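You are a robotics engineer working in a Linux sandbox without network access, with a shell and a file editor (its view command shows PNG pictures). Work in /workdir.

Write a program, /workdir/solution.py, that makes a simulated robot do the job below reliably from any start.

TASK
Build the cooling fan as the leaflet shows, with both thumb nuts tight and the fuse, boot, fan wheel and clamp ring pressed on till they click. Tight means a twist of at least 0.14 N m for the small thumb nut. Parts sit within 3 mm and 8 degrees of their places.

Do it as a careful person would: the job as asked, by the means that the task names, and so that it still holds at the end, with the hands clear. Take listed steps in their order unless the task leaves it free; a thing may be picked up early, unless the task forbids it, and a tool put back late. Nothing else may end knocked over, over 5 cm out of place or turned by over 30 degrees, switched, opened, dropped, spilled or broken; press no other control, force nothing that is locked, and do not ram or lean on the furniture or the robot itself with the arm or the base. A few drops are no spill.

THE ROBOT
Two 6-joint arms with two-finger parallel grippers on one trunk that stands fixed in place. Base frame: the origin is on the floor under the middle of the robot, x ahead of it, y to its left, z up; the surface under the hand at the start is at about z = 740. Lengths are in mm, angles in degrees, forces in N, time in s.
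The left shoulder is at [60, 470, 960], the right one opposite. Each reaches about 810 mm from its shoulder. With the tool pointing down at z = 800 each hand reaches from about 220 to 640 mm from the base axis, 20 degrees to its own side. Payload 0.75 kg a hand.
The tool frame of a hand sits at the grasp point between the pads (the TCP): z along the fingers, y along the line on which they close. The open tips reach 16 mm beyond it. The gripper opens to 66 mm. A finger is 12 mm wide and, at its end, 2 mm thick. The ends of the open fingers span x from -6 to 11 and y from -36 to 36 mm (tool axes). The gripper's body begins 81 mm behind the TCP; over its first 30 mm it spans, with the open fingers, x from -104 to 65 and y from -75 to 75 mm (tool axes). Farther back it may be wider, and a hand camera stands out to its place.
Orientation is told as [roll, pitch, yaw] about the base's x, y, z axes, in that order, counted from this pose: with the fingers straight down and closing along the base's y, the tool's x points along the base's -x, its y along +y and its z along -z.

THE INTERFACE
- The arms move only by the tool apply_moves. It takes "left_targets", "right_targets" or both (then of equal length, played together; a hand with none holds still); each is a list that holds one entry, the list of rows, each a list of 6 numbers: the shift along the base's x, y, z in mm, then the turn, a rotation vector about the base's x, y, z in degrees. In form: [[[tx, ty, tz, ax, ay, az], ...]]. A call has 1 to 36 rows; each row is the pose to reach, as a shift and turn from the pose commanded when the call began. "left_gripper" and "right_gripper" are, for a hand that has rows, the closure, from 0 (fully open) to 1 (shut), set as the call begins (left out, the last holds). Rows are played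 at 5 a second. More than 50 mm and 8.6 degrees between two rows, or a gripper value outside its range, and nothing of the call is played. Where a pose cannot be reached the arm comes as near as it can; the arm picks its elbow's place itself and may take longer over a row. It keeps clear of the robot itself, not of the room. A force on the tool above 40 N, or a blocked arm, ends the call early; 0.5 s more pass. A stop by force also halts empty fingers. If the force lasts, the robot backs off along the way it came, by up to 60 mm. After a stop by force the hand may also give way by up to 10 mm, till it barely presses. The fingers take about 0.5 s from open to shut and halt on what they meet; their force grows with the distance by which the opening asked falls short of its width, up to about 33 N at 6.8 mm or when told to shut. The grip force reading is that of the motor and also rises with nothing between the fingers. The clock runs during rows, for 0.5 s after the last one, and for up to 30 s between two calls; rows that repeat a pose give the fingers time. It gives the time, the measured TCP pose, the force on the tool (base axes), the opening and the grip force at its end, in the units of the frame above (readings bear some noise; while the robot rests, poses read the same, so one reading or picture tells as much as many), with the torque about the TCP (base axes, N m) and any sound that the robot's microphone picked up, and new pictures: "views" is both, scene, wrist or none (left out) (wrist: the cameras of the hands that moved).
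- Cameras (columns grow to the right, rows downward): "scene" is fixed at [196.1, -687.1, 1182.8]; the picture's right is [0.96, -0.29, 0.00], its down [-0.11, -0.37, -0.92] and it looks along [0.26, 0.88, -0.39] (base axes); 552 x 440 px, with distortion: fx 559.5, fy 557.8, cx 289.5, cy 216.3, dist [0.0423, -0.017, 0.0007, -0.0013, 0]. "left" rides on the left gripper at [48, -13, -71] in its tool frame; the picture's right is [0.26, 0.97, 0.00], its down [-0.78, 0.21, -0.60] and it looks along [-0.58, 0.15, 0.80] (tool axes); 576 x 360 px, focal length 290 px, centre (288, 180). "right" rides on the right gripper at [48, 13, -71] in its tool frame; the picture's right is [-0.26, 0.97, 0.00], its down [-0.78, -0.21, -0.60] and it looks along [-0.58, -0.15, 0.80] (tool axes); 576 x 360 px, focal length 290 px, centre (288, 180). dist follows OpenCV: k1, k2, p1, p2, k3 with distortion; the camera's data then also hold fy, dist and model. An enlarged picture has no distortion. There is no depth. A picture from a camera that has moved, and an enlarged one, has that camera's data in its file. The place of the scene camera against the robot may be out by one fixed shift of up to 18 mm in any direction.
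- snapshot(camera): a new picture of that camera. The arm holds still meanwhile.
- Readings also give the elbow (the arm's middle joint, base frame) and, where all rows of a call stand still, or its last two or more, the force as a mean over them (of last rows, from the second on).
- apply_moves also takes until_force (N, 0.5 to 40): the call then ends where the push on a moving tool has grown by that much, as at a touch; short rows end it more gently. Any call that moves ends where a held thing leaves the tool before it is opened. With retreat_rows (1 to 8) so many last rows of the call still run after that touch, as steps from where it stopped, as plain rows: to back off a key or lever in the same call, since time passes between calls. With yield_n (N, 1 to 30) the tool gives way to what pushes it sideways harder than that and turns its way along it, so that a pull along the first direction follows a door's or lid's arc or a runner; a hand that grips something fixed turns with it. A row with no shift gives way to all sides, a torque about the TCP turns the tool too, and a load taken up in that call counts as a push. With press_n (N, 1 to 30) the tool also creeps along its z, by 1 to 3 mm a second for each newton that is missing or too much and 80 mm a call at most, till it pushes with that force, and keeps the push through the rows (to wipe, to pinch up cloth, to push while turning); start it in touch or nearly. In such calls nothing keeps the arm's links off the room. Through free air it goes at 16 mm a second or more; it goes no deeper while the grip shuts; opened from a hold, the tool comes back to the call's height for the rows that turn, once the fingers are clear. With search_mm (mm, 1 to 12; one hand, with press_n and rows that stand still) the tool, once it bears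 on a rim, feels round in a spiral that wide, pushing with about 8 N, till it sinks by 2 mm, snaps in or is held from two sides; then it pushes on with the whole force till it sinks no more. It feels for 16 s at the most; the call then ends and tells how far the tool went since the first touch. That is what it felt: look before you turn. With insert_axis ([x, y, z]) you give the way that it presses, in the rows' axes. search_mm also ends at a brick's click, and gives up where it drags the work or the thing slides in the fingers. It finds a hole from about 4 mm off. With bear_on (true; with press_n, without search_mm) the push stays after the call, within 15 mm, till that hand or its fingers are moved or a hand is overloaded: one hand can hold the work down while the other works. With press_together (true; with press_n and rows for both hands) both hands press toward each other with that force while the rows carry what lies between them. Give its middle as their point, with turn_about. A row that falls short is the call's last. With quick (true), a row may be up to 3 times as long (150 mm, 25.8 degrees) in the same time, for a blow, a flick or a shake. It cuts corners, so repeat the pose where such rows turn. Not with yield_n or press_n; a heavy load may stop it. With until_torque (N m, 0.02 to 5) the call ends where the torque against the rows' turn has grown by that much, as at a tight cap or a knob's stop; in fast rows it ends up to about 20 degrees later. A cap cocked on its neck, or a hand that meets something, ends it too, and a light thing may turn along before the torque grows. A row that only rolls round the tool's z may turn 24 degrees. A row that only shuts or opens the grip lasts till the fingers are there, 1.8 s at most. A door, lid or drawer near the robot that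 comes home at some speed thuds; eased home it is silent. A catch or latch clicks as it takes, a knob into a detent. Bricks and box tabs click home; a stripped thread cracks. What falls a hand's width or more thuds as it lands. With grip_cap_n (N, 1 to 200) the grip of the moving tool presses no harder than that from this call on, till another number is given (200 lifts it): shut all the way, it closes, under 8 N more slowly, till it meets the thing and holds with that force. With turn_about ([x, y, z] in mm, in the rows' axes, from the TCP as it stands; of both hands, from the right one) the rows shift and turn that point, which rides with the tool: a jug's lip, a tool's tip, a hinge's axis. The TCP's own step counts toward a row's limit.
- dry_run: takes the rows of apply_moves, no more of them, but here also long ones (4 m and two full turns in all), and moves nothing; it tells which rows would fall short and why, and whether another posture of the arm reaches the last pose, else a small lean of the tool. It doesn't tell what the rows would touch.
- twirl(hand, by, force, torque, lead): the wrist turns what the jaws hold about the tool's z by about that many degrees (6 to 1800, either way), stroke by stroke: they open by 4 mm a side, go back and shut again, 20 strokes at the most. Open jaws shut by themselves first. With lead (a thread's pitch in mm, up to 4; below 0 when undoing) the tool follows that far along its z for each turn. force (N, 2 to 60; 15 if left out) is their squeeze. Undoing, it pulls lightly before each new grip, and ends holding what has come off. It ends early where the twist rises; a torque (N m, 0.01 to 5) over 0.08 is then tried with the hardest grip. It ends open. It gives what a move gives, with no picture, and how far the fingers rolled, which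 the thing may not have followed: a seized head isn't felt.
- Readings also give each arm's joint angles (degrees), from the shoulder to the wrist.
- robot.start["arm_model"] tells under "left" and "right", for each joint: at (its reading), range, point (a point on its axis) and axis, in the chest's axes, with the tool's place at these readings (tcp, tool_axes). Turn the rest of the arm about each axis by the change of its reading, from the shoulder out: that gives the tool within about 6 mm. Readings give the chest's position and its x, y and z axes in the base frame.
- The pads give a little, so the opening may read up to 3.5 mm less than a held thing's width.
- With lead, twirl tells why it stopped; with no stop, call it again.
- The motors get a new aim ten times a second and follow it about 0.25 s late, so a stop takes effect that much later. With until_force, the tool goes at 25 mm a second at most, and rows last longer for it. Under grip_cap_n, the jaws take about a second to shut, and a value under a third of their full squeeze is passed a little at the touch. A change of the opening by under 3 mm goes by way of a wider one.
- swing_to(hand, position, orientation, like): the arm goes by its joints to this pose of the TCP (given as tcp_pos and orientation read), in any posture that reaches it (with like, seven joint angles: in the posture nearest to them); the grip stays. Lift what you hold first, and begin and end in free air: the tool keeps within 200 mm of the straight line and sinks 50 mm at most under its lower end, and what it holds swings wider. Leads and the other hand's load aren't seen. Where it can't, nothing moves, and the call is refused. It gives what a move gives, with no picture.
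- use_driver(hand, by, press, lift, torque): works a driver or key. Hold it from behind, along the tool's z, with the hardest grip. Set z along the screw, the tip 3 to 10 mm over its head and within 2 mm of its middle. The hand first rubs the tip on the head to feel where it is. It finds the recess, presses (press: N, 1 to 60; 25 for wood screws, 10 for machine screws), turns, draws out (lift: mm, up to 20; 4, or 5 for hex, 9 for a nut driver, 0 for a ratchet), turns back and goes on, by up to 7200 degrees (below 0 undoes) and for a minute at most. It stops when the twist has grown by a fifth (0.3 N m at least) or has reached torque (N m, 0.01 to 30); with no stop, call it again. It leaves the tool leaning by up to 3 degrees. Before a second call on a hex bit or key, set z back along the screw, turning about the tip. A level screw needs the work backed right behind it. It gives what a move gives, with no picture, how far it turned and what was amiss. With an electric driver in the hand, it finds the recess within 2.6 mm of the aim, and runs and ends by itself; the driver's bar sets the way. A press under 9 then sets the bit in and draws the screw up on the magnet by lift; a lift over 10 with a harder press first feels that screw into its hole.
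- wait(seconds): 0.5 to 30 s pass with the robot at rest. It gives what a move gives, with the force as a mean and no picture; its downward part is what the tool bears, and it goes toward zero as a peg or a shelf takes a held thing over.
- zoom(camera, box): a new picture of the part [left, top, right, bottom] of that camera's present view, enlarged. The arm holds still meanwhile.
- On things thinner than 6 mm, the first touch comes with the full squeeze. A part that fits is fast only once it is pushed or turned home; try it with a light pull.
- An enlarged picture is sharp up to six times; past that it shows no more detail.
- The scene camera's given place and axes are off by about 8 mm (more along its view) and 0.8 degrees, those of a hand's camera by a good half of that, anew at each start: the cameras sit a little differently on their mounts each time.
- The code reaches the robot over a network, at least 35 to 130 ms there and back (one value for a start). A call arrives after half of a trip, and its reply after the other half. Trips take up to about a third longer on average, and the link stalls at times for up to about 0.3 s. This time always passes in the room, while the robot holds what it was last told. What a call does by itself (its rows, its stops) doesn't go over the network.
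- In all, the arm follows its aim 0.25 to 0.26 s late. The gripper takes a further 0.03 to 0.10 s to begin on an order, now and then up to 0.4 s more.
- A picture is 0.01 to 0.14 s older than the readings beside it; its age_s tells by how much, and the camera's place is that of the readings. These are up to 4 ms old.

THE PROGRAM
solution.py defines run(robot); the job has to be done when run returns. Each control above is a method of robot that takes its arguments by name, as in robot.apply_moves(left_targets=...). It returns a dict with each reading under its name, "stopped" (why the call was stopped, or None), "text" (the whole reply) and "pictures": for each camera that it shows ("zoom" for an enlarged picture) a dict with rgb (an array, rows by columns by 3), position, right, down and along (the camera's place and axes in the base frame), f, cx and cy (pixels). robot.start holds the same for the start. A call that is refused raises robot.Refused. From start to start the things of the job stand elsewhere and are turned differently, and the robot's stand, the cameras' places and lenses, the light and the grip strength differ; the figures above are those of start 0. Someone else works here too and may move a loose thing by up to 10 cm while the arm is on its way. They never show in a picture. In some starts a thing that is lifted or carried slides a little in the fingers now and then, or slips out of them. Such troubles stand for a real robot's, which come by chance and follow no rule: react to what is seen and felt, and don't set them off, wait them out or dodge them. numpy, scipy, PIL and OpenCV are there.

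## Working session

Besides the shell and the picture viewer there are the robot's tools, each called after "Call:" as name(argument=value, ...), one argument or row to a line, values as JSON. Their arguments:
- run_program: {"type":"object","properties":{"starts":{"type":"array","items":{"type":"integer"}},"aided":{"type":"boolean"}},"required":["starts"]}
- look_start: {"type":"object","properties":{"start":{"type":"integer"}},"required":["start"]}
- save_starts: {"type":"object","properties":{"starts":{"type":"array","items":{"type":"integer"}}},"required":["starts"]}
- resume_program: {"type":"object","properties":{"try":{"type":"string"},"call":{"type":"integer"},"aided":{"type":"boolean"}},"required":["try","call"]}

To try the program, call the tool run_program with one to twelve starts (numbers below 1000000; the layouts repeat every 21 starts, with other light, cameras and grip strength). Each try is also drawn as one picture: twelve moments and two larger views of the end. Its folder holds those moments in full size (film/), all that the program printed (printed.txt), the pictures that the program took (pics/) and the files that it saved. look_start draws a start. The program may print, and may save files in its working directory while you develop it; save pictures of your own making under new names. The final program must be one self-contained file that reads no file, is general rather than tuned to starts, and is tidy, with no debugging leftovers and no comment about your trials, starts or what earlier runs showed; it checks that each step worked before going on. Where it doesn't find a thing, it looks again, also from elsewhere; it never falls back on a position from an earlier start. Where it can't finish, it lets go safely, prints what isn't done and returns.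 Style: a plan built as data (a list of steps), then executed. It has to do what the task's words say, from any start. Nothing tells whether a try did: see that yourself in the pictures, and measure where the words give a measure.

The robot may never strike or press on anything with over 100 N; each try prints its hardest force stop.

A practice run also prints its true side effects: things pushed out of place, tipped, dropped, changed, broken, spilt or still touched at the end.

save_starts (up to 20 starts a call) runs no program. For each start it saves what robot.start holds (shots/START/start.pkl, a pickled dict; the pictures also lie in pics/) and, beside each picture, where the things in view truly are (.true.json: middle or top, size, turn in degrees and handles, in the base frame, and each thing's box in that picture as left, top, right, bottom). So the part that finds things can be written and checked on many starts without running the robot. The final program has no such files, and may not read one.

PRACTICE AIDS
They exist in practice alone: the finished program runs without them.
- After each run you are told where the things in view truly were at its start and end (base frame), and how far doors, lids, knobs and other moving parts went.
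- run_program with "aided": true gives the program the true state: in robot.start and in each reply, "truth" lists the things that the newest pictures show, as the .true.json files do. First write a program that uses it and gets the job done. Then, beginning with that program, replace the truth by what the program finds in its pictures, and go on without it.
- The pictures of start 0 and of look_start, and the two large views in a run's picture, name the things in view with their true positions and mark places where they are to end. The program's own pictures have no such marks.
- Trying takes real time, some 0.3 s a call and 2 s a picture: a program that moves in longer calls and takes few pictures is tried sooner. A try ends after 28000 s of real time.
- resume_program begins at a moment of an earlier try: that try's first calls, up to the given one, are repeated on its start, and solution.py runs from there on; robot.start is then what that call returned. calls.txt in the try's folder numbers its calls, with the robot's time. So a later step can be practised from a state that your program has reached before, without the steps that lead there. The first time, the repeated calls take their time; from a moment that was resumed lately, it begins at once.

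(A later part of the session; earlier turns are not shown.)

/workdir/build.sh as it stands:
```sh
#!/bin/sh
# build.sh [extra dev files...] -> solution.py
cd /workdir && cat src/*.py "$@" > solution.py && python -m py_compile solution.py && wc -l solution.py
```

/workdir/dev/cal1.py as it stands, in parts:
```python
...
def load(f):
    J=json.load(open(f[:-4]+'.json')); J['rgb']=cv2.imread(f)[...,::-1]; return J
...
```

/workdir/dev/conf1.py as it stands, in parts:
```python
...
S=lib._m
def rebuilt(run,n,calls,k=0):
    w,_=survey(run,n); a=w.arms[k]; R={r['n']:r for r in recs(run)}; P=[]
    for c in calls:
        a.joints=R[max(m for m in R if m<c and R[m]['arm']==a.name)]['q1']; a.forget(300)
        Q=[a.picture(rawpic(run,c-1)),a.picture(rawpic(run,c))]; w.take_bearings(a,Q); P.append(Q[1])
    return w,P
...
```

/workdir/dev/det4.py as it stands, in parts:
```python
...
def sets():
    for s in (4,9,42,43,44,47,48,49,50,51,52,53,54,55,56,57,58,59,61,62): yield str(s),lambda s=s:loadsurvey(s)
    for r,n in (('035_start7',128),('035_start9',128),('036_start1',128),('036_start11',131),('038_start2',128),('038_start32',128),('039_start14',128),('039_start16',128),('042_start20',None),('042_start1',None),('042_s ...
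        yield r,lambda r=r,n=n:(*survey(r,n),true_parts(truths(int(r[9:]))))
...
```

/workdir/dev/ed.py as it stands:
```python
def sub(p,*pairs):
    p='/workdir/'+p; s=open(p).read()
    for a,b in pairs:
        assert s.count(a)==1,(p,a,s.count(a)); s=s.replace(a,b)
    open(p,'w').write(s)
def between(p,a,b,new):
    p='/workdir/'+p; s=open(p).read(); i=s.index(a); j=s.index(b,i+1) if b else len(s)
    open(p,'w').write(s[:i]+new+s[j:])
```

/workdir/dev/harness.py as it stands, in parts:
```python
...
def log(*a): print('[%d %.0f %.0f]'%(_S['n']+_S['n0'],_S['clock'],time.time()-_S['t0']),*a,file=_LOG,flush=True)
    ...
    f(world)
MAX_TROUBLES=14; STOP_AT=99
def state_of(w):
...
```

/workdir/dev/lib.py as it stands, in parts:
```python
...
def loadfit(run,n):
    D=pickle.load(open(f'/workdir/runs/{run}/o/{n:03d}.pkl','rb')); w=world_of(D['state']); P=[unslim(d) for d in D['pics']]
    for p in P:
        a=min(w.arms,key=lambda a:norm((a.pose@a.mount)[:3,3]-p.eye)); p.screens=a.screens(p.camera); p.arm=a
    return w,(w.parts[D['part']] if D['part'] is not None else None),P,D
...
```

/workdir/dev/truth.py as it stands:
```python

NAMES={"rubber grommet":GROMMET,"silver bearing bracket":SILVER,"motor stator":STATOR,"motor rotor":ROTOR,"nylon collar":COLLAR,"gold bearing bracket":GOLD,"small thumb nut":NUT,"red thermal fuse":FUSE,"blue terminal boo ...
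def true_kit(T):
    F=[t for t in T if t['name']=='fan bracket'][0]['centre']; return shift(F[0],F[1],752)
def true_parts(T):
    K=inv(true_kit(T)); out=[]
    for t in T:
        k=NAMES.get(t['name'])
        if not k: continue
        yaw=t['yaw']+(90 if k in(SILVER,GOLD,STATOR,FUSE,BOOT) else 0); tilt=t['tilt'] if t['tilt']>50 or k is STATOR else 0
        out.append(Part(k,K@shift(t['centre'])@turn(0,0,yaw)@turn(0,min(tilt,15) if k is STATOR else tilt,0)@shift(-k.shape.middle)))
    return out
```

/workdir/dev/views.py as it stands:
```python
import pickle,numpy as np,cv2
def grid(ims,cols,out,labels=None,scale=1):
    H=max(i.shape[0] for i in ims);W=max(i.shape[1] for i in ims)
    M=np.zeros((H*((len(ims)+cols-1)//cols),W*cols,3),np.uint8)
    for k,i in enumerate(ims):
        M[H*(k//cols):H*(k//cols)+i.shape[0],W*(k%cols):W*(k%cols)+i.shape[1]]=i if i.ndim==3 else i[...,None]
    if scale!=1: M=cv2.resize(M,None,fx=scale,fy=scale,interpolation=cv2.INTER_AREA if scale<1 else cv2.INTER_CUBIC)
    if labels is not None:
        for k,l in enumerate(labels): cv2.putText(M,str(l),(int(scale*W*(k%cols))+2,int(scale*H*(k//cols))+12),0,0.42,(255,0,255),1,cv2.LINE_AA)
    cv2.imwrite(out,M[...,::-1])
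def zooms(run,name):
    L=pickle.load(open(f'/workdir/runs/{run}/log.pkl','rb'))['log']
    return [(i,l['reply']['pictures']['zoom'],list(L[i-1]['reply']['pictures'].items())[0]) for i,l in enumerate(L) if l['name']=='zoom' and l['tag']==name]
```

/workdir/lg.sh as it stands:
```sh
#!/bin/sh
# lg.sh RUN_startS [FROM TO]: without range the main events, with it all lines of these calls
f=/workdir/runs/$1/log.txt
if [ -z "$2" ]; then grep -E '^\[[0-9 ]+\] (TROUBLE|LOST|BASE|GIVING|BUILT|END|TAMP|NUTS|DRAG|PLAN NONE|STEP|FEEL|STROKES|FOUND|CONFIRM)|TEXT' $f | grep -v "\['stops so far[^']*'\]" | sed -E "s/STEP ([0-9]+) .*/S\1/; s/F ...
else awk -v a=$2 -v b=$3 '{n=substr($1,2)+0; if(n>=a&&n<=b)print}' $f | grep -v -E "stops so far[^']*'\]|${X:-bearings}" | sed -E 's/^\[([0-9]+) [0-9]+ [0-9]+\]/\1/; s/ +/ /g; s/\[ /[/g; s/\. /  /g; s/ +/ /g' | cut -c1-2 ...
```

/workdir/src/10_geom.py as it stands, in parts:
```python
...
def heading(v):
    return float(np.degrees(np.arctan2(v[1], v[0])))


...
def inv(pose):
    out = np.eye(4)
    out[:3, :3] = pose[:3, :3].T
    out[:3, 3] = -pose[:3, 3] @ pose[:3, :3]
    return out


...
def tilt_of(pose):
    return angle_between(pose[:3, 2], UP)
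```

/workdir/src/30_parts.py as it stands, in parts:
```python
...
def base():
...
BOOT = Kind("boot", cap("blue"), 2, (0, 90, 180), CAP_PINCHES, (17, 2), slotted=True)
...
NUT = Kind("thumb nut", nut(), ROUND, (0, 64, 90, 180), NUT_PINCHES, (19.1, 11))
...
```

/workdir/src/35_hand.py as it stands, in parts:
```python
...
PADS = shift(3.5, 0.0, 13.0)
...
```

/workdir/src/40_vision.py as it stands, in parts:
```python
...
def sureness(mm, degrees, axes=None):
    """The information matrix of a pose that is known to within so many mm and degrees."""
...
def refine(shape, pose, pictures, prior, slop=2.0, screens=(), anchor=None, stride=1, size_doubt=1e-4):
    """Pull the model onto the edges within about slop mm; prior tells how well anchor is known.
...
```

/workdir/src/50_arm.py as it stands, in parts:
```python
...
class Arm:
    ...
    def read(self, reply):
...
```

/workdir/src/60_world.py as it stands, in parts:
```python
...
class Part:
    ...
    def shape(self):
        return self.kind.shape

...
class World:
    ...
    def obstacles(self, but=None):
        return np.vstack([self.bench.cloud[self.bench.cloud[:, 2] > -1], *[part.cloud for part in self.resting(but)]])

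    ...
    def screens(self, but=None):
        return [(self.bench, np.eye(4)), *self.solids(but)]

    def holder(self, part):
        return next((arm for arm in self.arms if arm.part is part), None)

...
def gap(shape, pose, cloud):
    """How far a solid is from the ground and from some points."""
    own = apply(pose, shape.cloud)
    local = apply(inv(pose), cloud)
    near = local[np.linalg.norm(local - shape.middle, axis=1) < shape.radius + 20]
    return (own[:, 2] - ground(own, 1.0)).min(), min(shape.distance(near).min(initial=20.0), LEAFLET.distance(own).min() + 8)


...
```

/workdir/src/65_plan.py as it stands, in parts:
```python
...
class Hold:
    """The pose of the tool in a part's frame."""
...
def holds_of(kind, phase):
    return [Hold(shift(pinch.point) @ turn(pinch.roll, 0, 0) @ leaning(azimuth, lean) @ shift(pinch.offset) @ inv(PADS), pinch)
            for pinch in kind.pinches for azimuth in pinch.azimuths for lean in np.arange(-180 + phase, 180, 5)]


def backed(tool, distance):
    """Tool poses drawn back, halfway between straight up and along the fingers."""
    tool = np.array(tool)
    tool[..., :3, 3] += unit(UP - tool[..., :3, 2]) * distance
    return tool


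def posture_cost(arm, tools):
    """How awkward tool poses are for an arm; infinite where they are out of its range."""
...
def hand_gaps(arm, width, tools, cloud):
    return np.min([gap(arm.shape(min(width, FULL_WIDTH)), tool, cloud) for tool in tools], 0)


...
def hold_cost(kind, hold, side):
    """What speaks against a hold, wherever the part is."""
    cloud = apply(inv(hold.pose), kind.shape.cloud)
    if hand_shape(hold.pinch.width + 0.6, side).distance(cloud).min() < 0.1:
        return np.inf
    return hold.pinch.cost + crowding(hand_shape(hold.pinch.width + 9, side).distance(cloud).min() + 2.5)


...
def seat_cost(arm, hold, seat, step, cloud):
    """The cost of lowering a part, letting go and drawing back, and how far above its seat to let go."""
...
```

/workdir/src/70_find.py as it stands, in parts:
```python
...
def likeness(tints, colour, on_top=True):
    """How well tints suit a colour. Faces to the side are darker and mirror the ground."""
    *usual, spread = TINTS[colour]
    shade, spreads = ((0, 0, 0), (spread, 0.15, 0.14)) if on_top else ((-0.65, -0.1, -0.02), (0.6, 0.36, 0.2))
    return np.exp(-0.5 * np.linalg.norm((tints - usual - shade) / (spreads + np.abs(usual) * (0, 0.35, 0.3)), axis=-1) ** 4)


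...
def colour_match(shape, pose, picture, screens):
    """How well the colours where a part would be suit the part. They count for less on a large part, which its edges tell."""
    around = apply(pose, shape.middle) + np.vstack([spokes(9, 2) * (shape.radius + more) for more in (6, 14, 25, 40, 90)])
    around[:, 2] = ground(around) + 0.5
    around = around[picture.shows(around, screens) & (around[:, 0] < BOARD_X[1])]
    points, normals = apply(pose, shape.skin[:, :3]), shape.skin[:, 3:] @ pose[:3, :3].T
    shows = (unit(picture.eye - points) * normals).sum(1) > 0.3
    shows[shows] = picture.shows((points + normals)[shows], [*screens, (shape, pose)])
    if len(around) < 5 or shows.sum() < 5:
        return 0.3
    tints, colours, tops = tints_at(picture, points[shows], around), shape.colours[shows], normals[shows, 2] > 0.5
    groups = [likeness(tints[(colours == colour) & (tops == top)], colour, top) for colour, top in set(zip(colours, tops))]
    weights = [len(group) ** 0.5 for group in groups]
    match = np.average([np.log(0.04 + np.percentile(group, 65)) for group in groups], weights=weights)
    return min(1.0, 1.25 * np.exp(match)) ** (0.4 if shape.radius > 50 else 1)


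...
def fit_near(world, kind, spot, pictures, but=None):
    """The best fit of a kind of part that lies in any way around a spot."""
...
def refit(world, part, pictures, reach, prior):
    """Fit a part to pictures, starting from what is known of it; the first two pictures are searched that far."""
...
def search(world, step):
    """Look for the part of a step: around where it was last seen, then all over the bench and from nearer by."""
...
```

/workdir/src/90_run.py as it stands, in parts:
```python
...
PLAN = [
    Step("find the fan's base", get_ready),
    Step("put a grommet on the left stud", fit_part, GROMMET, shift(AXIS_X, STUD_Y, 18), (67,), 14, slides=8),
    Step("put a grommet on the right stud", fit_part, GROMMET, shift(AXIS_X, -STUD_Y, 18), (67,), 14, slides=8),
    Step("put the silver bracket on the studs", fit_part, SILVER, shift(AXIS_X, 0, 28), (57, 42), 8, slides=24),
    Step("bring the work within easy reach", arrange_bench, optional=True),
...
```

```bash
cd /workdir/dev; export OMP_NUM_THREADS=1; python - <<'EOF'
from conf1 import *
w,P1=rebuilt('044_start77',139,(134,),1); w,P0=rebuilt('044_start77',139,(139,),0); P=P1+P0
pose=pickle.load(open('/workdir/runs/044_start77/o/090.pkl','rb'))['after']
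ol=S.likeness
def lk(t,c,top=True):
    r=ol(t,c,top); print('    ',c,top,len(t),np.percentile(t,(20,50,80),axis=0).T.round(2).tolist(),np.percentile(r,(65,80,90)).round(2)); return r
S.likeness=lk
for p in P:
    s=refine(NUT.shape,pose,[p],sureness(3,.5),3,w.screens()); print(s.score,s.share,colour_match(NUT.shape,s.pose,p,w.screens()))
EOF
cat det1.py; grep -n "def colours" -A5 ../src/40_vision.py; ls /workdir/runs/*/survey*.pkl | wc -l
```

```text
     brass False 59 [[-0.49, -0.45, -0.43], [0.22, 0.23, 0.24], [-0.95, -0.93, -0.83]] [0.94 0.95 0.96]
     brass True 44 [[-0.45, 0.08, 0.32], [0.03, 0.14, 0.24], [-0.82, -0.38, -0.06]] [0.73 0.96 0.99]
0.6980142602826749 1.0 1.0
     brass False 82 [[-0.61, -0.49, -0.47], [0.2, 0.22, 0.23], [-0.89, -0.72, -0.6]] [0.94 0.98 0.99]
     brass True 29 [[-0.25, 0.17, 0.23], [0.05, 0.1, 0.19], [-0.64, -0.29, 0.0]] [0.12 0.57 0.94]
0.7363094611851871 1.0 0.6310838466140484
from lib import *
import lib; lib._m.confirm=lambda w,p,a:(print("  confirm",p.kind.name,p.middle.round()),p.kind in missing(w) and w.parts.append(p))
cv2.setNumThreads(1)
import lib; DBG=[]; _o=fit_near
def _f(w,k,*a):
    f=_o(w,k,*a); DBG.append((k,f)); return f
lib._m.fit_near=_f
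from det4 import sets
for s in sys.argv[1:]:
    w,P,T=dict(sets())[s](); t0=time.time(); DBG.clear(); find_parts(w,P,GROMMET); msg=[]; lo=(9,''); hi=(0,'')
    for t in T:
        c=[p for p in w.parts if p.kind is t.kind and norm(p.middle-t.middle)<14]
        sc=max([f.score for k,f in DBG if k is t.kind and norm(apply(f.pose,k.shape.middle)-t.middle)<14],default=0); lo=min(lo,(round(sc,2),t.kind.name))
        if not c: msg.append('MISS %s %s %.2f'%(t.kind.name,t.middle.round(),sc))
        else:
            a,b=tilt_of(c[0].pose),tilt_of(t.pose)
            if t.kind.reversible or t.kind in(FUSE,BOOT): a,b=min(a,180-a),min(b,180-b)
            if abs(a-b)>17: msg.append('tilt %s %.0f/%.0f'%(t.kind.name,a,b))
    for k,f in DBG:
        m=apply(f.pose,k.shape.middle)
        if not any(t.kind is k and norm(m-t.middle)<max(14,k.shape.radius) for t in T):
            on=[t.kind.name for t in T if norm(m-t.middle)<max(14,t.shape.radius)]
            hi=max(hi,(round(f.score,2),k.name+str(on or m.round())))
    for p in w.parts:
        if not any(t.kind is p.kind and norm(p.middle-t.middle)<14 for t in T): msg.append('FALSE %s %s'%(p.kind.name,p.middle.round()))
    print(s,'%.0fs'%(time.time()-t0),'lo',*lo,'hi',*hi,'|','; '.join(msg),flush=True)
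    pickle.dump([(p.kind.name,p.pose) for p in w.parts],open(f'/tmp/found{s}.pkl','wb'))
54:    def colours(self, points):
55-        pixels = np.clip(self.project(points).round().astype(int), 0, self.size - 1)
56-        return self.rgb[pixels[:, 1], pixels[:, 0]].astype(float)
57-
58-    def edge_field(self, shrink):
59-        """Edge strength times the doubled and fourfold edge direction, in a shrunk copy."""
92
```

```bash
cd /workdir; cat > /tmp/e.py <<'EOF'
exec(open('/workdir/dev/ed.py').read())
sub('src/70_find.py',('''    groups = [likeness(tints[(colours == colour) & (tops == top)], colour, top) for colour, top in set(zip(colours, tops))]
    weights = [len(group) ** 0.5 for group in groups]
    match = np.average([np.log(0.04 + np.percentile(group, 65)) for group in groups], weights=weights)
    return min(1.0, 1.25 * np.exp(match)) ** (0.4 if shape.radius > 50 else 1)
''','''    matches, weights = [], []
    for colour, top in set(zip(colours, tops)):
        group = likeness(tints[(colours == colour) & (tops == top)], colour, top)
        glints = top and colour in ("brass", "gold")
        matches.append(np.log(0.04 + np.percentile(group, 88 if glints else 65)))
        weights.append(len(group) ** 0.5)
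    return min(1.0, 1.25 * np.exp(np.average(matches, weights=weights))) ** (0.4 if shape.radius > 50 else 1)
'''))
EOF
python /tmp/e.py; ./build.sh dev/truth.py dev/harness.py; cd dev; export OMP_NUM_THREADS=1; python - <<'EOF'
from conf1 import *
w,P1=rebuilt('044_start77',139,(134,),1); w,P0=rebuilt('044_start77',139,(139,),0); P=P1+P0
f=fit_near(w,NUT,np.array((-165,-199,-12.)),P); print(f.score,tilt_of(f.pose))
from det4 import sets
print([k for k,_ in sets()][-12:])
EOF
```

```text
3048 solution.py
0.713959658047959 63.94481226818748
['036_start11', '038_start2', '038_start32', '039_start14', '039_start16', '042_start20', '042_start1', '042_start5', '042_start17', '041_start3', '041_start18', '040_start15']
```

```bash
cd /workdir/dev; export OMP_NUM_THREADS=1; (python det1.py 036_start11 038_start2 039_start14 039_start16 041_start3 041_start18 040_start15 > /tmp/det.txt 2>&1 &) ; echo started
```

```text
started
```

```bash
cd /workdir; sed -i 's/STOP_AT=99/STOP_AT=9/' dev/harness.py; ./build.sh dev/truth.py dev/harness.py
```

```text
3048 solution.py
```

Call:
resume_program(
  try="044_start81",
  call=562,
  aided=true,
)

```text
start 81: the program ran to its end; ended at 645 s after 59 calls; force stops 0; side effects: none; picture: runs/045_start81/film.png
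truly, at the start (base frame, mm): rubber grommet middle [491.0, 205.0, 757.0], turned 35.0 degrees; rubber grommet middle [637.0, 250.0, 757.0], turned 157.0 degrees; silver bearing bracket middle [594.0, 378.0, 758.0], turned 35.0 degrees; motor stator middle [415.0, 219.0, 758.0], turned -83.0 degrees; motor rotor middle [398.0, 319.0, 755.0], turned -87.0 degrees; nylon collar middle [419.0, -42.0, 744.0], turned -16.0 degrees; gold bearing bracket middle [514.0, 23.0, 762.0], turned 91.0 degrees; small thumb nut middle [419.0, 138.0, 749.0], turned -153.0 degrees; small thumb nut middle [620.0, -139.0, 761.0], turned 2.0 degrees; red thermal fuse middle [457.0, 149.0, 748.0], turned 32.0 degrees; blue terminal boot middle [521.0, 82.0, 760.0], turned -142.0 degrees; fan wheel middle [727.0, -145.0, 772.0], turned 21.0 degrees; clamp ring middle [357.0, -35.0, 744.0], turned -49.0 degrees; fan bracket middle [612.0, 110.0, 794.0], turned -90.0 degrees; fan job board middle [605.0, 110.0, 752.0], turned -90.0 degrees
truly, at the end (base frame, mm): rubber grommet middle [581.0, 99.0, 775.0], turned -37.0 degrees; rubber grommet middle [567.0, 161.0, 775.0], turned 137.0 degrees; silver bearing bracket middle [574.0, 130.0, 786.0], turned -77.0 degrees; motor stator middle [591.0, 133.0, 803.0], turned -78.0 degrees; motor rotor middle [574.0, 129.0, 823.0], turned 50.0 degrees; nylon collar middle [574.0, 129.0, 813.0], turned 15.0 degrees; gold bearing bracket middle [574.0, 129.0, 818.0], turned 103.0 degrees; small thumb nut middle [419.0, 138.0, 749.0], turned -153.0 degrees; small thumb nut middle [620.0, -139.0, 761.0], turned 2.0 degrees; red thermal fuse middle [457.0, 149.0, 748.0], turned 32.0 degrees; blue terminal boot middle [313.0, 11.0, 748.0], turned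 -152.0 degrees; fan wheel middle [727.0, -145.0, 772.0], turned 21.0 degrees; clamp ring middle [357.0, -35.0, 744.0], turned -49.0 degrees; fan bracket middle [586.0, 132.0, 794.0], turned -77.0 degrees; fan job board middle [605.0, 110.0, 752.0], turned -90.0 degrees
built
```

```bash
cd /workdir; cat /tmp/det.txt; X='CHECKP|travel|glide|grip|PLAN' N=200 ./lg.sh 045_start81 580 625 | cut -c1-170 | head -24; head -1 runs/045_start81/log.txt
```

```text
036_start11 40s lo 0.64 silver bracket hi 0.55 grommet['clamp ring'] | 
038_start2 36s lo 0.65 boot hi 0.56 grommet['clamp ring'] | 
039_start14 42s lo 0.66 silver bracket hi 0.53 grommet['clamp ring'] | 
  confirm stator [ 84. 289.  18.]
  confirm collar [-127.   65.    5.]
039_start16 80s lo 0.64 collar hi 0.53 collar['fan wheel'] | 
  confirm silver bracket [-265.  235.   -6.]
  confirm rotor [ 64. 345.   3.]
  confirm collar [106.  66.   6.]
041_start3 108s lo 0.6 silver bracket hi 0.53 collar[41. -9. 26.] | 
  confirm collar [-194. -152.   -8.]
041_start18 72s lo 0.61 collar hi 0.72 collar[47. 10. 17.] | 
  confirm collar [   7. -185.    7.]
040_start15 77s lo 0.62 collar hi 0.48 collar[-3. 17. 22.] | tilt fan wheel 20/0
586 bearings left 0.71 [0.26 1.29 0.41 -0.75 -0.28 0.14]
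586 bearings right None [0 0 0 0 0 0.]
586 refit o004 gold bracket sc 0.72 sh 0.98 gr 0.7 [-37.9 21.4 124.8] tilt 0 [-0 0.2] yaw 12.9 moved [0 0.4 -0.2 0.8 -0 -0.1] TRUE d[1 1 0.] T1 Y103 z[124 146.]
587 edge [-36.1 18.7 117.4] [-0.7 -0.2 -0.4] p0 F [1 0 2] 17.4
588 edge [-37 19.1 109.1] [-0.5 0.3 -0.3] p0 F [-2 0 2] 17.4
591 bearings left 0.73 [-0.16 0.01 -0.03 -0.08 -0.1 -0.01]
591 bearings right 0.57 [0.01 -0.01 -0.05 0.01 0.02 -0.01]
591 refit o005 gold bracket sc 0.70 sh 0.98 gr 0.5 [-37.3 19.1 106.8] tilt 1 [0.4 0.4] yaw 12.8 moved [-0 -0 -0.1 0.2 -0 -0 ] TRUE d[1 1 0.] T0 Y103 z[107 128.]
592 edge [-36.5 20.6 103.3] [-0.2 0.6 -0.1] p0 F [-6 4 0] 17.4
593 edge [-36 18.7 104.2] [-0.7 0.3 -0.5] p0 F [-2 2 2] 17.4
594 edge [-36.2 19 101.5] [-0.5 0.6 -0.3] p0 F [-6 4 3] 17.4
595 edge [-35.2 18.5 101.3] [-0.6 0.5 -0.2] p0 F [-8 3 4] 17.4
596 FEEL [1.1 -0.6 45.3] -> [-1.2 1.7 39.3 0.3 0.2 -0.1] F [-9 3 -1.]
600 bearings left 0.70 [0.37 -0.24 0.06 0.04 0.1 0.06]
600 bearings right 0.59 [0.2 -0.09 -0.02 0 0.01 0.05]
600 refit o006 gold bracket sc 0.70 sh 0.98 gr 0.5 [-36.9 20.4 95.1] tilt 0 [0.2 -0.1] yaw 13.2 moved [0.2 -0.1 -0.1 -0.2 -0.1 0.1] TRUE d[1 0 -0.] T0 Y103 z[95 116.]
601 edge [-36.2 19.8 90.4] [0.1 0.3 -0.1] p0 F [-4 2 2] 17.4
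602 edge [-36.3 19.6 86.6] [0.1 0.4 -0.1] p0 F [-1 0 1] 17.4
603 edge [-37.2 20.3 80 ] [0 1.1 -0.1] p0 F [-4 3 0] 17.4
604 edge [-36.1 19.2 73.7] [0.3 0.8 -0.3] p0 F [-6 3 2] 17.4
605 edge [-36.1 19.6 72.7] [0.9 0.4 -0.3] p0 F [-2 2 2] 17.4
606 edge [-36.3 19.7 67.7] [1.1 0.9 0.1] p0 F [-8 5 1] 17.4
607 edge [-36.6 19.6 61.5] [1.3 1.2 -0.2] p0 F [-10 5 1] 17.4
608 edge [-36.4 19.9 58.6] [1.1 1 -0.4] p0 F [2 1 2] 17.4
[562 0 354] RESTORED 8 off by 0.3
```

Call:
resume_program(
  try="044_start74",
  call=493,
  aided=true,
)

```text
start 74: the program ran to its end; ended at 657 s after 126 calls; force stops 0; side effects: none; picture: runs/046_start74/film.png
truly, at the start (base frame, mm): rubber grommet middle [329.0, -99.0, 745.0], turned -116.0 degrees; rubber grommet middle [533.0, 208.0, 757.0], turned 72.0 degrees; silver bearing bracket middle [498.0, 317.0, 753.0], turned -85.0 degrees; motor stator middle [339.0, 230.0, 762.0], turned 86.0 degrees; motor rotor middle [479.0, -127.0, 793.0], turned -74.0 degrees; nylon collar middle [328.0, -8.0, 744.0], turned -99.0 degrees; gold bearing bracket middle [440.0, -274.0, 758.0], turned -55.0 degrees; small thumb nut middle [384.0, -321.0, 749.0], turned -162.0 degrees; small thumb nut middle [609.0, -47.0, 761.0], turned -72.0 degrees; red thermal fuse middle [398.0, -29.0, 760.0], turned -113.0 degrees; blue terminal boot middle [412.0, 55.0, 760.0], turned -76.0 degrees; fan wheel middle [570.0, -266.0, 772.0], turned 111.0 degrees; clamp ring middle [336.0, -46.0, 744.0], turned -133.0 degrees; fan bracket middle [512.0, 10.0, 794.0], turned -90.0 degrees; fan job board middle [505.0, 10.0, 752.0], turned -90.0 degrees
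truly, at the end (base frame, mm): rubber grommet middle [500.0, -22.0, 775.0], turned -140.0 degrees; rubber grommet middle [500.0, 42.0, 775.0], turned 87.0 degrees; silver bearing bracket middle [500.0, 10.0, 786.0], turned 90.0 degrees; motor stator middle [516.0, 9.0, 803.0], turned -90.0 degrees; motor rotor middle [500.0, 10.0, 823.0], turned -74.0 degrees; nylon collar middle [499.0, 10.0, 813.0], turned -78.0 degrees; gold bearing bracket middle [500.0, 10.0, 818.0], turned 90.0 degrees; small thumb nut middle [384.0, -321.0, 749.0], turned -162.0 degrees; small thumb nut middle [412.0, 10.0, 761.0], turned -91.0 degrees; red thermal fuse middle [398.0, -29.0, 760.0], turned -113.0 degrees; blue terminal boot middle [412.0, 55.0, 760.0], turned -76.0 degrees; fan wheel middle [570.0, -266.0, 772.0], turned 111.0 degrees; clamp ring middle [336.0, -46.0, 744.0], turned -133.0 degrees; fan bracket middle [512.0, 10.0, 794.0], turned -90.0 degrees; fan job board middle [505.0, 10.0, 752.0], turned -90.0 degrees
built
```

```bash
cd /workdir; X='CHECKP|travel|glide|grip|PLAN|edge|wiggle' N=200 ./lg.sh 046_start74 512 925 | cut -c1-170 | head -44
```

```text
519 bearings left 0.67 [1.91 0.77 0.75 -0.49 0.1 -0.43]
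519 bearings right 0.68 [1.24 0.63 0.24 -0.13 0.2 0.06]
519 refit o004 collar sc 0.79 sh 0.92 gr 4.4 [-5.9 0.7 135.1] tilt 1 [-1.1 0.3] yaw -27.9 moved [1.5 -0.4 -1.4 0.1 -0.7 0 ] TRUE d[2 2 1.] T4 Y-78 z[134 143.]
525 bearings left 0.66 [-0.87 -0.33 0.73 0.14 -0.08 0.05]
525 bearings right None [0 0 0 0 0 0.]
525 refit o005 collar sc 0.75 sh 0.92 gr 4.1 [-11.3 0.5 118.7] tilt 2 [-0.1 -1.9] yaw -26.0 moved [-0.3 0.1 0.4 1.4 -0.9 -0 ] TRUE d[1 1 2.] T2 Y-78 z[116 125.]
535 bearings left 0.63 [-0.03 0.37 0.18 -0.03 -0.01 -0.07]
535 bearings right 0.71 [0.15 0.3 -0.05 -0.02 0.07 -0.08]
535 refit o006 collar sc 0.78 sh 0.85 gr 5.3 [-9.6 0.1 103.3] tilt 1 [1.2 -0.3] yaw -29.8 moved [1.4 -0.4 -1.1 -1.1 -0 0 ] TRUE d[1 1 0.] T1 Y-77 z[102 111.]
548 bearings left 0.63 [1.25 0.4 -0.17 -0.32 0.28 -0.18]
548 bearings right 0.66 [1.25 -0.05 0.03 0.02 0.19 0.3 ]
548 refit o007 collar sc 0.81 sh 0.91 gr 3.9 [-10.6 0.4 56.8] tilt 2 [-1.3 0.9] yaw -33.2 moved [-0 0.3 0.4 -0.9 -1.3 0 ] TRUE d[2 0 -0.] T0 Y-78 z[56 65.]
548 check_seat -> 0.5409968081846941
548 STEP 8 put the gold bracket on
553 bearings right 0.75 [-1.18 -1.01 -0.06 0.1 0.25 0.01]
553 refit o008 gold bracket sc 0.65 sh 1.00 gr 0.2 [-73.1 -283.8 -4.5] tilt 12 [9.2 -7.4] yaw 35.3 moved [0.8 0.7 -1.9 -2.3 3.6 0.6] TRUE d[1 -1 -0.] T11 Y-55 z[-13 24.]
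556 bearings right 0.73 [-0.01 -0.32 -0.11 0.03 -0 0.12]
556 refit o009 gold bracket sc 0.65 sh 1.00 gr 0.3 [-72.5 -283.7 -4.2] tilt 12 [9 -7.5] yaw 35.3 moved [0.6 0 0.3 0.2 -0.2 -0 ] TRUE d[1 -1 0.] T11 Y-55 z[-13 24.]
566 bearings right 0.71 [-0.3 -0.14 0.03 0.05 0.04 0.04]
566 refit o010 gold bracket sc 0.70 sh 0.97 gr 0.3 [-72.2 -283.3 31.7] tilt 12 [8.6 -8.1] yaw 35.0 moved [0.3 -0.1 0.1 0.3 -0.3 -0.1] TRUE d[0 -2 -0.] T11 Y-56 z[23 60.]
576 bearings right 0.72 [-0.2 1.08 0.55 -0.75 0.25 0.21]
576 bearings left 0.67 [1.5 -0.52 -1.19 -0.03 0.5 0.1 ]
576 refit o011 gold bracket sc 0.66 sh 0.97 gr -2.2 [-10.7 0.6 124.4] tilt 1 [0.4 0.4] yaw -180.0 moved [0 0 -0.4 0.3 0.1 0 ] TRUE d[1 2 1.] T1 Y90 z[123 145.]
581 bearings right 0.73 [0.28 -0.37 -0.2 -0.02 0.06 -0.01]
581 bearings left 0.67 [0.18 0.39 0.18 -0.04 0 -0.1 ]
581 refit o012 gold bracket sc 0.66 sh 0.97 gr -1.7 [-11 -0.4 109 ] tilt 1 [0.5 1 ] yaw -179.5 moved [0.1 -0.2 0.4 0 -0.2 0 ] TRUE d[2 2 1.] T0 Y90 z[108 129.]
591 bearings right 0.64 [-0.07 0.06 0.12 -0.15 0.06 0.06]
591 bearings left 0.67 [0.17 0.27 0.15 0.01 0.01 -0.05]
591 refit o013 gold bracket sc 0.63 sh 0.97 gr -1.2 [-10.9 -0.7 93.5] tilt 1 [0.8 1 ] yaw 180.0 moved [0 0.1 -0.3 0.1 -0.1 -0 ] TRUE d[1 2 1.] T0 Y90 z[93 114.]
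615 bearings left 0.72 [0.26 0.13 0.11 0.02 0.05 -0.06]
615 bearings right 0.73 [0.19 0.01 -0.14 -0.03 0.07 0.13]
615 refit o014 gold bracket sc 0.65 sh 0.91 gr -1.0 [-10.5 0.3 56 ] tilt 1 [0.6 0.9] yaw 179.7 moved [0.4 0.2 0 -0.9 0.6 -0.3] TRUE d[2 0 1.] T0 Y90 z[56 77.]
615 check_seat -> 0.6888061115803055
615 BUILT
619 END sim 127 pic 15 cpu 27
```

```bash
cd /workdir; grep "refit.*wheel" runs/044_start65/log.txt | head -3 | cut -c1-200; grep "^\[12[0-9][0-9] .*\(refit\|PLAN\|slot\)" runs/044_start65/log.txt | head -3 | cut -c1-200; grep "^\[1[3-5][0-9][0-9] .*\(PLAN\|slot True\|STEP\)" runs/044_start65/log.txt | cut -c1-150 | uniq -f3; grep "^\[1[345][0-9][0-9] .*\(PLAN\|STEP\)" runs/044_start77/log.txt | cut -c1-150 | head -6
```

```text
[1309 1669 2583]  refit o123 fan wheel sc 0.00 sh 0.00 gr 0.0 [-110.7 -246.3   -0.1] tilt 1 [-0.4 -0.4] yaw -134.5 moved [ 0.   0.  -0.5  0.   0.   0. ] TRUE d[-71. -47.   0.] T0 Y0 z[ 0. 41.]
[1585 1976 2878]  refit o162 fan wheel sc 0.09 sh 0.90 gr 4.7 [-110.7 -260.9    6.3] tilt 2 [-2.1  0.5] yaw -136.3 moved [  0.  -14.6   5.9  -0.9  -1.7  -1.8] TRUE d[-72. -61.   7.] T0 Y0 z[ 0. 41.]
[1631 2002 2907]  refit o164 fan wheel sc 0.75 sh 0.78 gr 1.0 [ -37.9 -199.8   -1.9] tilt 1 [-0.6 -0.2] yaw 10.5 moved [ 2.   0.5 -2.4  0.  -0.   0.1] TRUE d[ 2.  0. -1.] T0 Y0 z[ 0. 41.]
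[1202 1527 2438] PLAN fuse [   1. -111.    9.] T1 right (0, 0, 11.5) az 8 lean 25 -> [-200.   20.  -12.] T0 az 29 lean 25 [ 57.  46.  82. -23.  31.  42.] 25 3.5s
[1206 1533 2442]  refit o109 fuse sc 0.91 sh 1.00 gr -0.7 [   1.5 -111.4    0.1] tilt 1 [0.4 1.3] yaw 2.3 moved [ 0.9 -0.4 -0.2 -2.3  1.1 -4.9] TRUE d[ 2. -0.  1.] T0 Y4 z[ 0. 17.]
[1206 1533 2442]  slot False [ 0. -0.  0.]
[1304 1660 2576] STEP 14 press the boot on the right tab
[1305 1663 2580] PLAN boot [   7. -307.   -3.] T0 right (0, 0, 14) az -21 lean 35 -> [-16.  -3.  64.] T0 az 6 lean 35 [ 46.  62.  36. -28.  56.  49.] 
[1330 1696 2603]  slot True [ 0.  0. 90.]
[1332 1700 2608] PLAN boot [-201.  112.  234.] T85 right (0, 0, 14) az 105 lean 120 -> [-200.   20.  -12.] T0 az 1 lean 38 [ 64.  50.  79. -54.  44.  
[1347 1718 2621]  slot True [0. 0. 0.]
[1348 1720 2625] PLAN boot [-201.   21.   -4.] T0 right (0, 0, 14) az 89 lean 34 -> [-16.  -3.  64.] T0 az 6 lean 35 [ 46.  62.  36. -28.  56.  48.] 4
[1352 1726 2628]  slot True [0. 0. 0.]
[1367 1741 2641] PLAN boot [-202.   18.   32.] T2 right (0, 0, 14) az -92 lean 31 -> [-200.   20.  -12.] T0 az 90 lean 33 [ 45.  46.  82.  40.  35. -7
[1381 1757 2652]  slot True [0. 0. 0.]
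[1382 1758 2655] PLAN boot [-200.   22.   -4.] T3 right (0, 0, 14) az 91 lean 38 -> [-16.  -3.  64.] T0 az 6 lean 35 [ 46.  62.  36. -28.  56.  49.] 4
[1385 1763 2657]  slot True [0. 0. 0.]
[1402 1778 2671] PLAN boot [-203.   20.   30.] T2 right (0, 0, 14) az -89 lean 31 -> [-200.   20.  -12.] T0 az 90 lean 33 [ 45.  47.  83.  41.  35. -7
[1416 1794 2683]  slot True [0. 0. 0.]
[1417 1795 2686] PLAN boot [-199.   22.   -4.] T3 right (0, 0, 14) az 90 lean 38 -> [-16.  -3.  64.] T0 az 6 lean 35 [ 46.  62.  36. -28.  56.  49.] 4
[1420 1799 2688]  slot True [0. 0. 0.]
[1434 1813 2701] PLAN boot [-199.   22.   32.] T3 right (0, 0, 14) az -86 lean 34 -> [-200.   20.  -12.] T0 az 96 lean 37 [ 43.  48.  82.  49.  39. -9
[1448 1827 2712]  slot True [0. 0. 0.]
[1449 1829 2715] PLAN boot [-202.   21.   -4.] T0 right (0, 0, 14) az 93 lean 35 -> [-16.  -3.  64.] T0 az 6 lean 35 [ 46.  62.  36. -28.  56.  49.] 4
[1452 1833 2717]  slot True [0. 0. 0.]
[1469 1849 2731] PLAN boot [-204.   19.   32.] T2 right (0, 0, 14) az -89 lean 31 -> [-200.   20.  -12.] T0 az 89 lean 32 [ 45.  46.  82.  39.  35. -7
[1483 1863 2742]  slot True [0. 0. 0.]
[1484 1865 2745] PLAN boot [-200.   22.   -4.] T3 right (0, 0, 14) az 90 lean 38 -> [-16.  -3.  64.] T0 az 6 lean 35 [ 46.  62.  36. -28.  56.  49.] 4
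[1487 1869 2747]  slot True [0. 0. 0.]
[1503 1884 2761] PLAN boot [-202.   19.   31.] T2 right (0, 0, 14) az -88 lean 31 -> [-200.   20.  -12.] T0 az 91 lean 32 [ 45.  47.  81.  39.  36. -7
[1517 1898 2771]  slot True [0. 0. 0.]
[1518 1900 2776] PLAN boot [-201.   22.   -4.] T3 right (0, 0, 14) az 90 lean 38 -> [-16.  -3.  64.] T0 az 6 lean 35 [ 46.  62.  36. -28.  56.  49.] 4
[1521 1905 2779]  slot True [0. 0. 0.]
[1535 1918 2789] PLAN boot [-202.   20.   31.] T2 right (0, 0, 14) az -88 lean 31 -> [-16.  -3.  64.] T0 az 8 lean 33 [ 45.  63.  34. -25.  57.  46.] 
[1580 1969 2874] STEP 15 press the fan wheel on the shaft
[1581 1972 2875] PLAN fan wheel [-111. -247.   21.] T1 right (0, 0, 28.5) az -25 lean 30 -> [-55.   4.  90.] T0 az 42 lean 30 [42. 48. 53. -2. 49. -0.
[1314 1578 2399] PLAN fuse [-183.  -22.   33.] T1 left (0, 0, 11.5) az -89 lean 45 -> [-5.  5. 64.] T0 az -97 lean 44 [ -31.   67.   33.  -44.   66. -
[1344 1614 2454] STEP 14 press the boot on the right tab
[1345 1617 2466] PLAN boot [ -86. -306.   -5.] T92 right (0, 0, 12) az -102 lean 36 -> [-180. -220.  -12.] T0 az -60 lean 55 [ 60.  51.  86. -46.  82.
[1351 1631 2483] PLAN boot [ -88. -305.   -7.] T94 right (0, 0, 11.5) az -131 lean 4 -> [-176. -227.   -6.] T90 az 119 lean 0 [ 40.  33. 104.  -0.  44
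[1373 1670 2513] PLAN boot [-143. -119.  230.] T95 right (0, 0, 11.5) az -108 lean 137 -> [-244.  -13.   -6.] T90 az -99 lean 2 [ 61.  53.  64.  -1.  
[1388 1694 2533] PLAN boot [-239.  -19.   -7.] T90 right (0, 0, 11.5) az 120 lean 45 -> [-180. -220.  -12.] T0 az -90 lean 45 [ 52.  57.  69. -26.  93
```

```bash
cd /workdir; sed -n 1,28p src/65_plan.py; sed -n 48,150p src/65_plan.py
```

```text
# ---------------------------------------------------------------------------
# Choosing arms and holds, with stops on the table where a part has to be turned or handed over
# ---------------------------------------------------------------------------

HOVER = 42.0
STOP_COST = 9.0


@dataclass(eq=False)
class Hold:
    """The pose of the tool in a part's frame."""
    pose: np.ndarray
    pinch: Pinch


@dataclass
class Move:
    """An arm takes a part at start and leaves it at end, which is its seat or a stop on the way."""
    arm: Arm
    hold: Hold
    start: np.ndarray
    end: np.ndarray
    opening: float
    is_last: bool
    let_go: float


@functools.lru_cache(maxsize=None)
def holds_of(kind, phase):
    return [Hold(shift(pinch.point) @ turn(pinch.roll, 0, 0) @ leaning(azimuth, lean) @ shift(pinch.offset) @ inv(PADS), pinch)
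            for pinch in kind.pinches for azimuth in pinch.azimuths for lean in np.arange(-180 + phase, 180, 5)]


def backed(tool, distance):
    """Tool poses drawn back, halfway between straight up and along the fingers."""
    tool = np.array(tool)
    tool[..., :3, 3] += unit(UP - tool[..., :3, 2]) * distance
    return tool


def posture_cost(arm, tools):
    """How awkward tool poses are for an arm; infinite where they are out of its range."""
    joints = arm.joints_for(tools)
    margin = joint_margin(joints)
    cost = (np.maximum(19 - margin, 0) / 9) ** 2 + np.maximum(7 - margin, 0) ** 2 / 3
    cost += (np.maximum(55 - joints[..., 2], 0) / 18) ** 2 + (joints[..., 3] / 90) ** 2 + (joints[..., 5] / 150) ** 2
    lean = np.degrees(np.arccos(np.clip(-tools[..., 2, 2], -1, 1)))
    cost += (lean / 42) ** 3 + (np.degrees(tools[..., 2, 1]) / 15) ** 2
    return np.where(margin > 2, cost, np.inf)


def overload(arm, kind, tools):
    """By how many degrees of sag a part's weight would take the shoulder past what it lifts with ease."""
    lever = np.linalg.norm(tools[:, :2, 3] - arm.shoulder[:2, 3], axis=1) / 1000
    return np.maximum(SAG[1] * outreach(arm.joints_for(tools)) + kind.weight * lever / STIFFNESS[1] - MOST_SAG, 0)


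def imbalance(kind, hold, pose):
    """How hard a part's weight would try to swing it in the fingers, beyond what they bear with ease."""
    lever = pose[:2, :3] @ (kind.shape.cloud.mean(0) - hold.pinch.point)
    return kind.weight * max(norm(lever) - 20, 0)


def crowding(room):
    return np.inf if room < 0.3 else max(4 - room, 0) ** 2 / 2


def hand_gaps(arm, width, tools, cloud):
    return np.min([gap(arm.shape(min(width, FULL_WIDTH)), tool, cloud) for tool in tools], 0)


@functools.lru_cache(maxsize=None)
def hold_cost(kind, hold, side):
    """What speaks against a hold, wherever the part is."""
    cloud = apply(inv(hold.pose), kind.shape.cloud)
    if hand_shape(hold.pinch.width + 0.6, side).distance(cloud).min() < 0.1:
        return np.inf
    return hold.pinch.cost + crowding(hand_shape(hold.pinch.width + 9, side).distance(cloud).min() + 2.5)


def table_cost(arm, kind, hold, pose, cloud):
    """The cost of taking or leaving a part that rests at a pose, and the opening to do it with."""
    tools = [backed(pose @ hold.pose, distance) for distance in (0, 5, 12, 25, HOVER)]
    options, trunk = [], min(trunk_gap(arm, joints) for joints in arm.joints_for(tools)) / 4 + 3
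    if pose[2, 3] > 60 and gap(arm.shape(hold.pinch.width), tools[0], cloud)[1] < 0.2:
        return np.inf, 0
    for spare in (14, 8):
        floor, room = hand_gaps(arm, hold.pinch.width + spare, tools, cloud)
        own = hand_gaps(arm, hold.pinch.width + spare, tools[1:3], apply(pose, kind.shape.cloud))[1]
        body = apply(tools[0], arm.shape().cloud[arm.shape().cloud[:, 2] < -30])
        room = min(room, trunk, own + 1, floor + 3, (body[:, 2] - ground(body, 5)).min() - 4)
        options.append((crowding(room) + (14 - spare) / 4, hold.pinch.width + spare))
        if options[0][0] < 1.5:
            break
    return min(options)


def seat_cost(arm, hold, seat, step, cloud):
    """The cost of lowering a part, letting go and drawing back, and how far above its seat to let go."""
    width, options = hold.pinch.width, [(np.inf, 0)]
    heights = np.arange(0, step.gates[0] + 9, 4.0)
    rooms = np.minimum.accumulate([min(gap(arm.shape(width), shift(0, 0, z) @ seat @ hold.pose, cloud)) for z in heights[::-1]])
    for z, room in zip(heights, rooms[::-1]):
        early = z * (2 if step.clicks else 0.25)
        if z <= step.slides and early + crowding(room + 1) < min(options)[0]:
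            away = [backed(shift(0, 0, z) @ seat @ hold.pose, distance) for distance in (0, 6, 14, 26, HOVER)]
            options.append((early + crowding(min(room, *hand_gaps(arm, width + 4, away, cloud) + 1) + 1), z))
    return min(options)


def free_spots(world, part):
    """Some places on the bench with room for a part."""
    others, radius = world.obstacles(part), part.shape.radius
    others = others[others[:, 2] > ground(others) + 1][::4, :2]
    spots = np.array([(x, y, 0) for x in range(-300, 81, 20) for y in range(-380, 381, 20)], float)
    spots[:, 2] = ground(spots)
    ahead, aside = apply(inv(world.robot_base), spots)[:, :2].T
    level = ground(spots, radius + 12) == ground(spots, -radius - 12)
    free = cKDTree(others).query(spots[:, :2])[0] - radius
    merit = np.where(level & (free > 12) & (ahead > 270), 2 * np.minimum(free, 60), -1e6)
    chosen = {int(np.argmax(merit - np.hypot(ahead - x, aside - y))) for x, y in ((330, 0), (420, 0), (400, 200), (400, -200))}
    return spots[sorted(chosen)]


def steady_tilts(kind):
    return [tilt for tilt in kind.tilts if (kind, tilt) != (ROTOR, 0)]


def stops(world, part):
    """Poses in which a part may be put down."""
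```

```bash
cd /workdir/dev; export OMP_NUM_THREADS=1; grep "refit.*boot" ../runs/044_start65/log.txt | grep "^\[\(1401\|1433\|1468\|1502\|1534\|1366\) " | cut -c1-40; python - <<'EOF'
from lib import *
import re
for l in open('/workdir/runs/044_start65/log.txt'):
    if re.match(r'\[(1401|1433|1468|1502|1534|1366) .*refit.*boot',l):
        n=int(re.search(r' o(\d+)',l)[1]); w,part,P,D=loadfit('044_start65',n); a=w.holder(part); a.held=inv(a.pose)@D['after']; step=PLAN[14]
        h=Hold(inv(a.held),a.pinch); cloud=w.obstacles(part); out=[]
        for tw in part.kind.twins:
            seat=w.base@step.seat@tw; t=seat@h.pose; pc=posture_cost(a,t)
            if np.isfinite(pc): out.append((round(float(pc),1),np.round(seat_cost(a,h,seat,step,cloud),1),np.round(gap(a.shape(h.pinch.width),t,cloud),1),hand_gaps(a,h.pinch.width+4,[backed(t,d) for d in (0,6,14)],cloud).round(1),round(180-tilt_of(t),1),(h.pose@PADS)[:3,3].round(1),np.degrees(t[2,1]).round(1)))
        print(n,out)
for h in holds_of(BOOT,0):
    for tw in BOOT.twins:
        seat=w.base@step.seat@tw; t=seat@h.pose; pc=posture_cost(a,t)
        if np.isfinite(pc) and h.pose[0,2]>0:
            c=seat_cost(a,h,seat,step,cloud)
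            if np.isfinite(c[0]): print(h.pinch.point,h.pinch.cost,round(heading(t[:3,2])),round(180-tilt_of(t)),round(float(pc),1),np.round(c,1),round(hold_cost(BOOT,h,-1),1))
EOF
```

```text
[1366 1740 2637]  refit o132 boot sc 0.9
[1401 1777 2667]  refit o137 boot sc 0.8
[1433 1811 2698]  refit o142 boot sc 0.8
[1468 1848 2727]  refit o147 boot sc 0.8
[1502 1882 2757]  refit o152 boot sc 0.8
[1534 1917 2788]  refit o157 boot sc 0.8
132 [(9.4, array([3.9, 0. ]), array([74.9,  0.2]), array([74.9,  0.7]), 33.0, array([ 2.8,  0.1, 16.1]), np.float64(-0.8))]
137 [(7.3, array([6.8, 0. ]), array([73.5, -0.7]), array([73.4, -0.3]), 33.1, array([ 2.3, -0.3, 14.6]), np.float64(0.2))]
142 [(1.4, array([inf,  0.]), array([72.8, -4.5]), array([72.7, -3.8]), 37.5, array([ 2. ,  0.3, 14.2]), np.float64(1.4))]
147 []
152 [(8.6, array([1.5, 0. ]), array([74.5,  1.3]), array([74.5,  1.3]), 32.7, array([ 3.7, -0.3, 15.7]), np.float64(0.9))]
157 [(4.0, array([1.7, 0. ]), array([74.6,  1.2]), array([74.6,  1.2]), 33.4, array([ 4.1, -0.2, 15.9]), np.float64(1.3))]
(0, 0, 14) 1.5 6 35 3.1 [10.7  4. ] 1.5
(0, 0, 11.5) 18.0 51 30 1.8 [0. 0.] 18.0
(0, 0, 11.5) 18.0 51 35 0.8 [0. 0.] 18.0
(0, 0, 11.5) 18.0 51 40 0.9 [2.9 0. ] 18.0
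(0, 0, 11.5) 18.0 51 45 1.5 [10.5  4. ] 18.0
(0, 0, 14) 19.5 51 30 2.3 [0. 0.] 19.5
(0, 0, 14) 19.5 51 35 0.9 [0. 0.] 19.5
(0, 0, 14) 19.5 51 40 0.9 [0. 0.] 19.5
(0, 0, 14) 19.5 51 45 1.4 [0.5 0. ] 19.5
(0, 0, 14) 19.5 51 50 2.9 [8.2 4. ] 19.5
(0, 0, 14) 19.5 51 55 5.2 [14.2  4. ] 19.5
```

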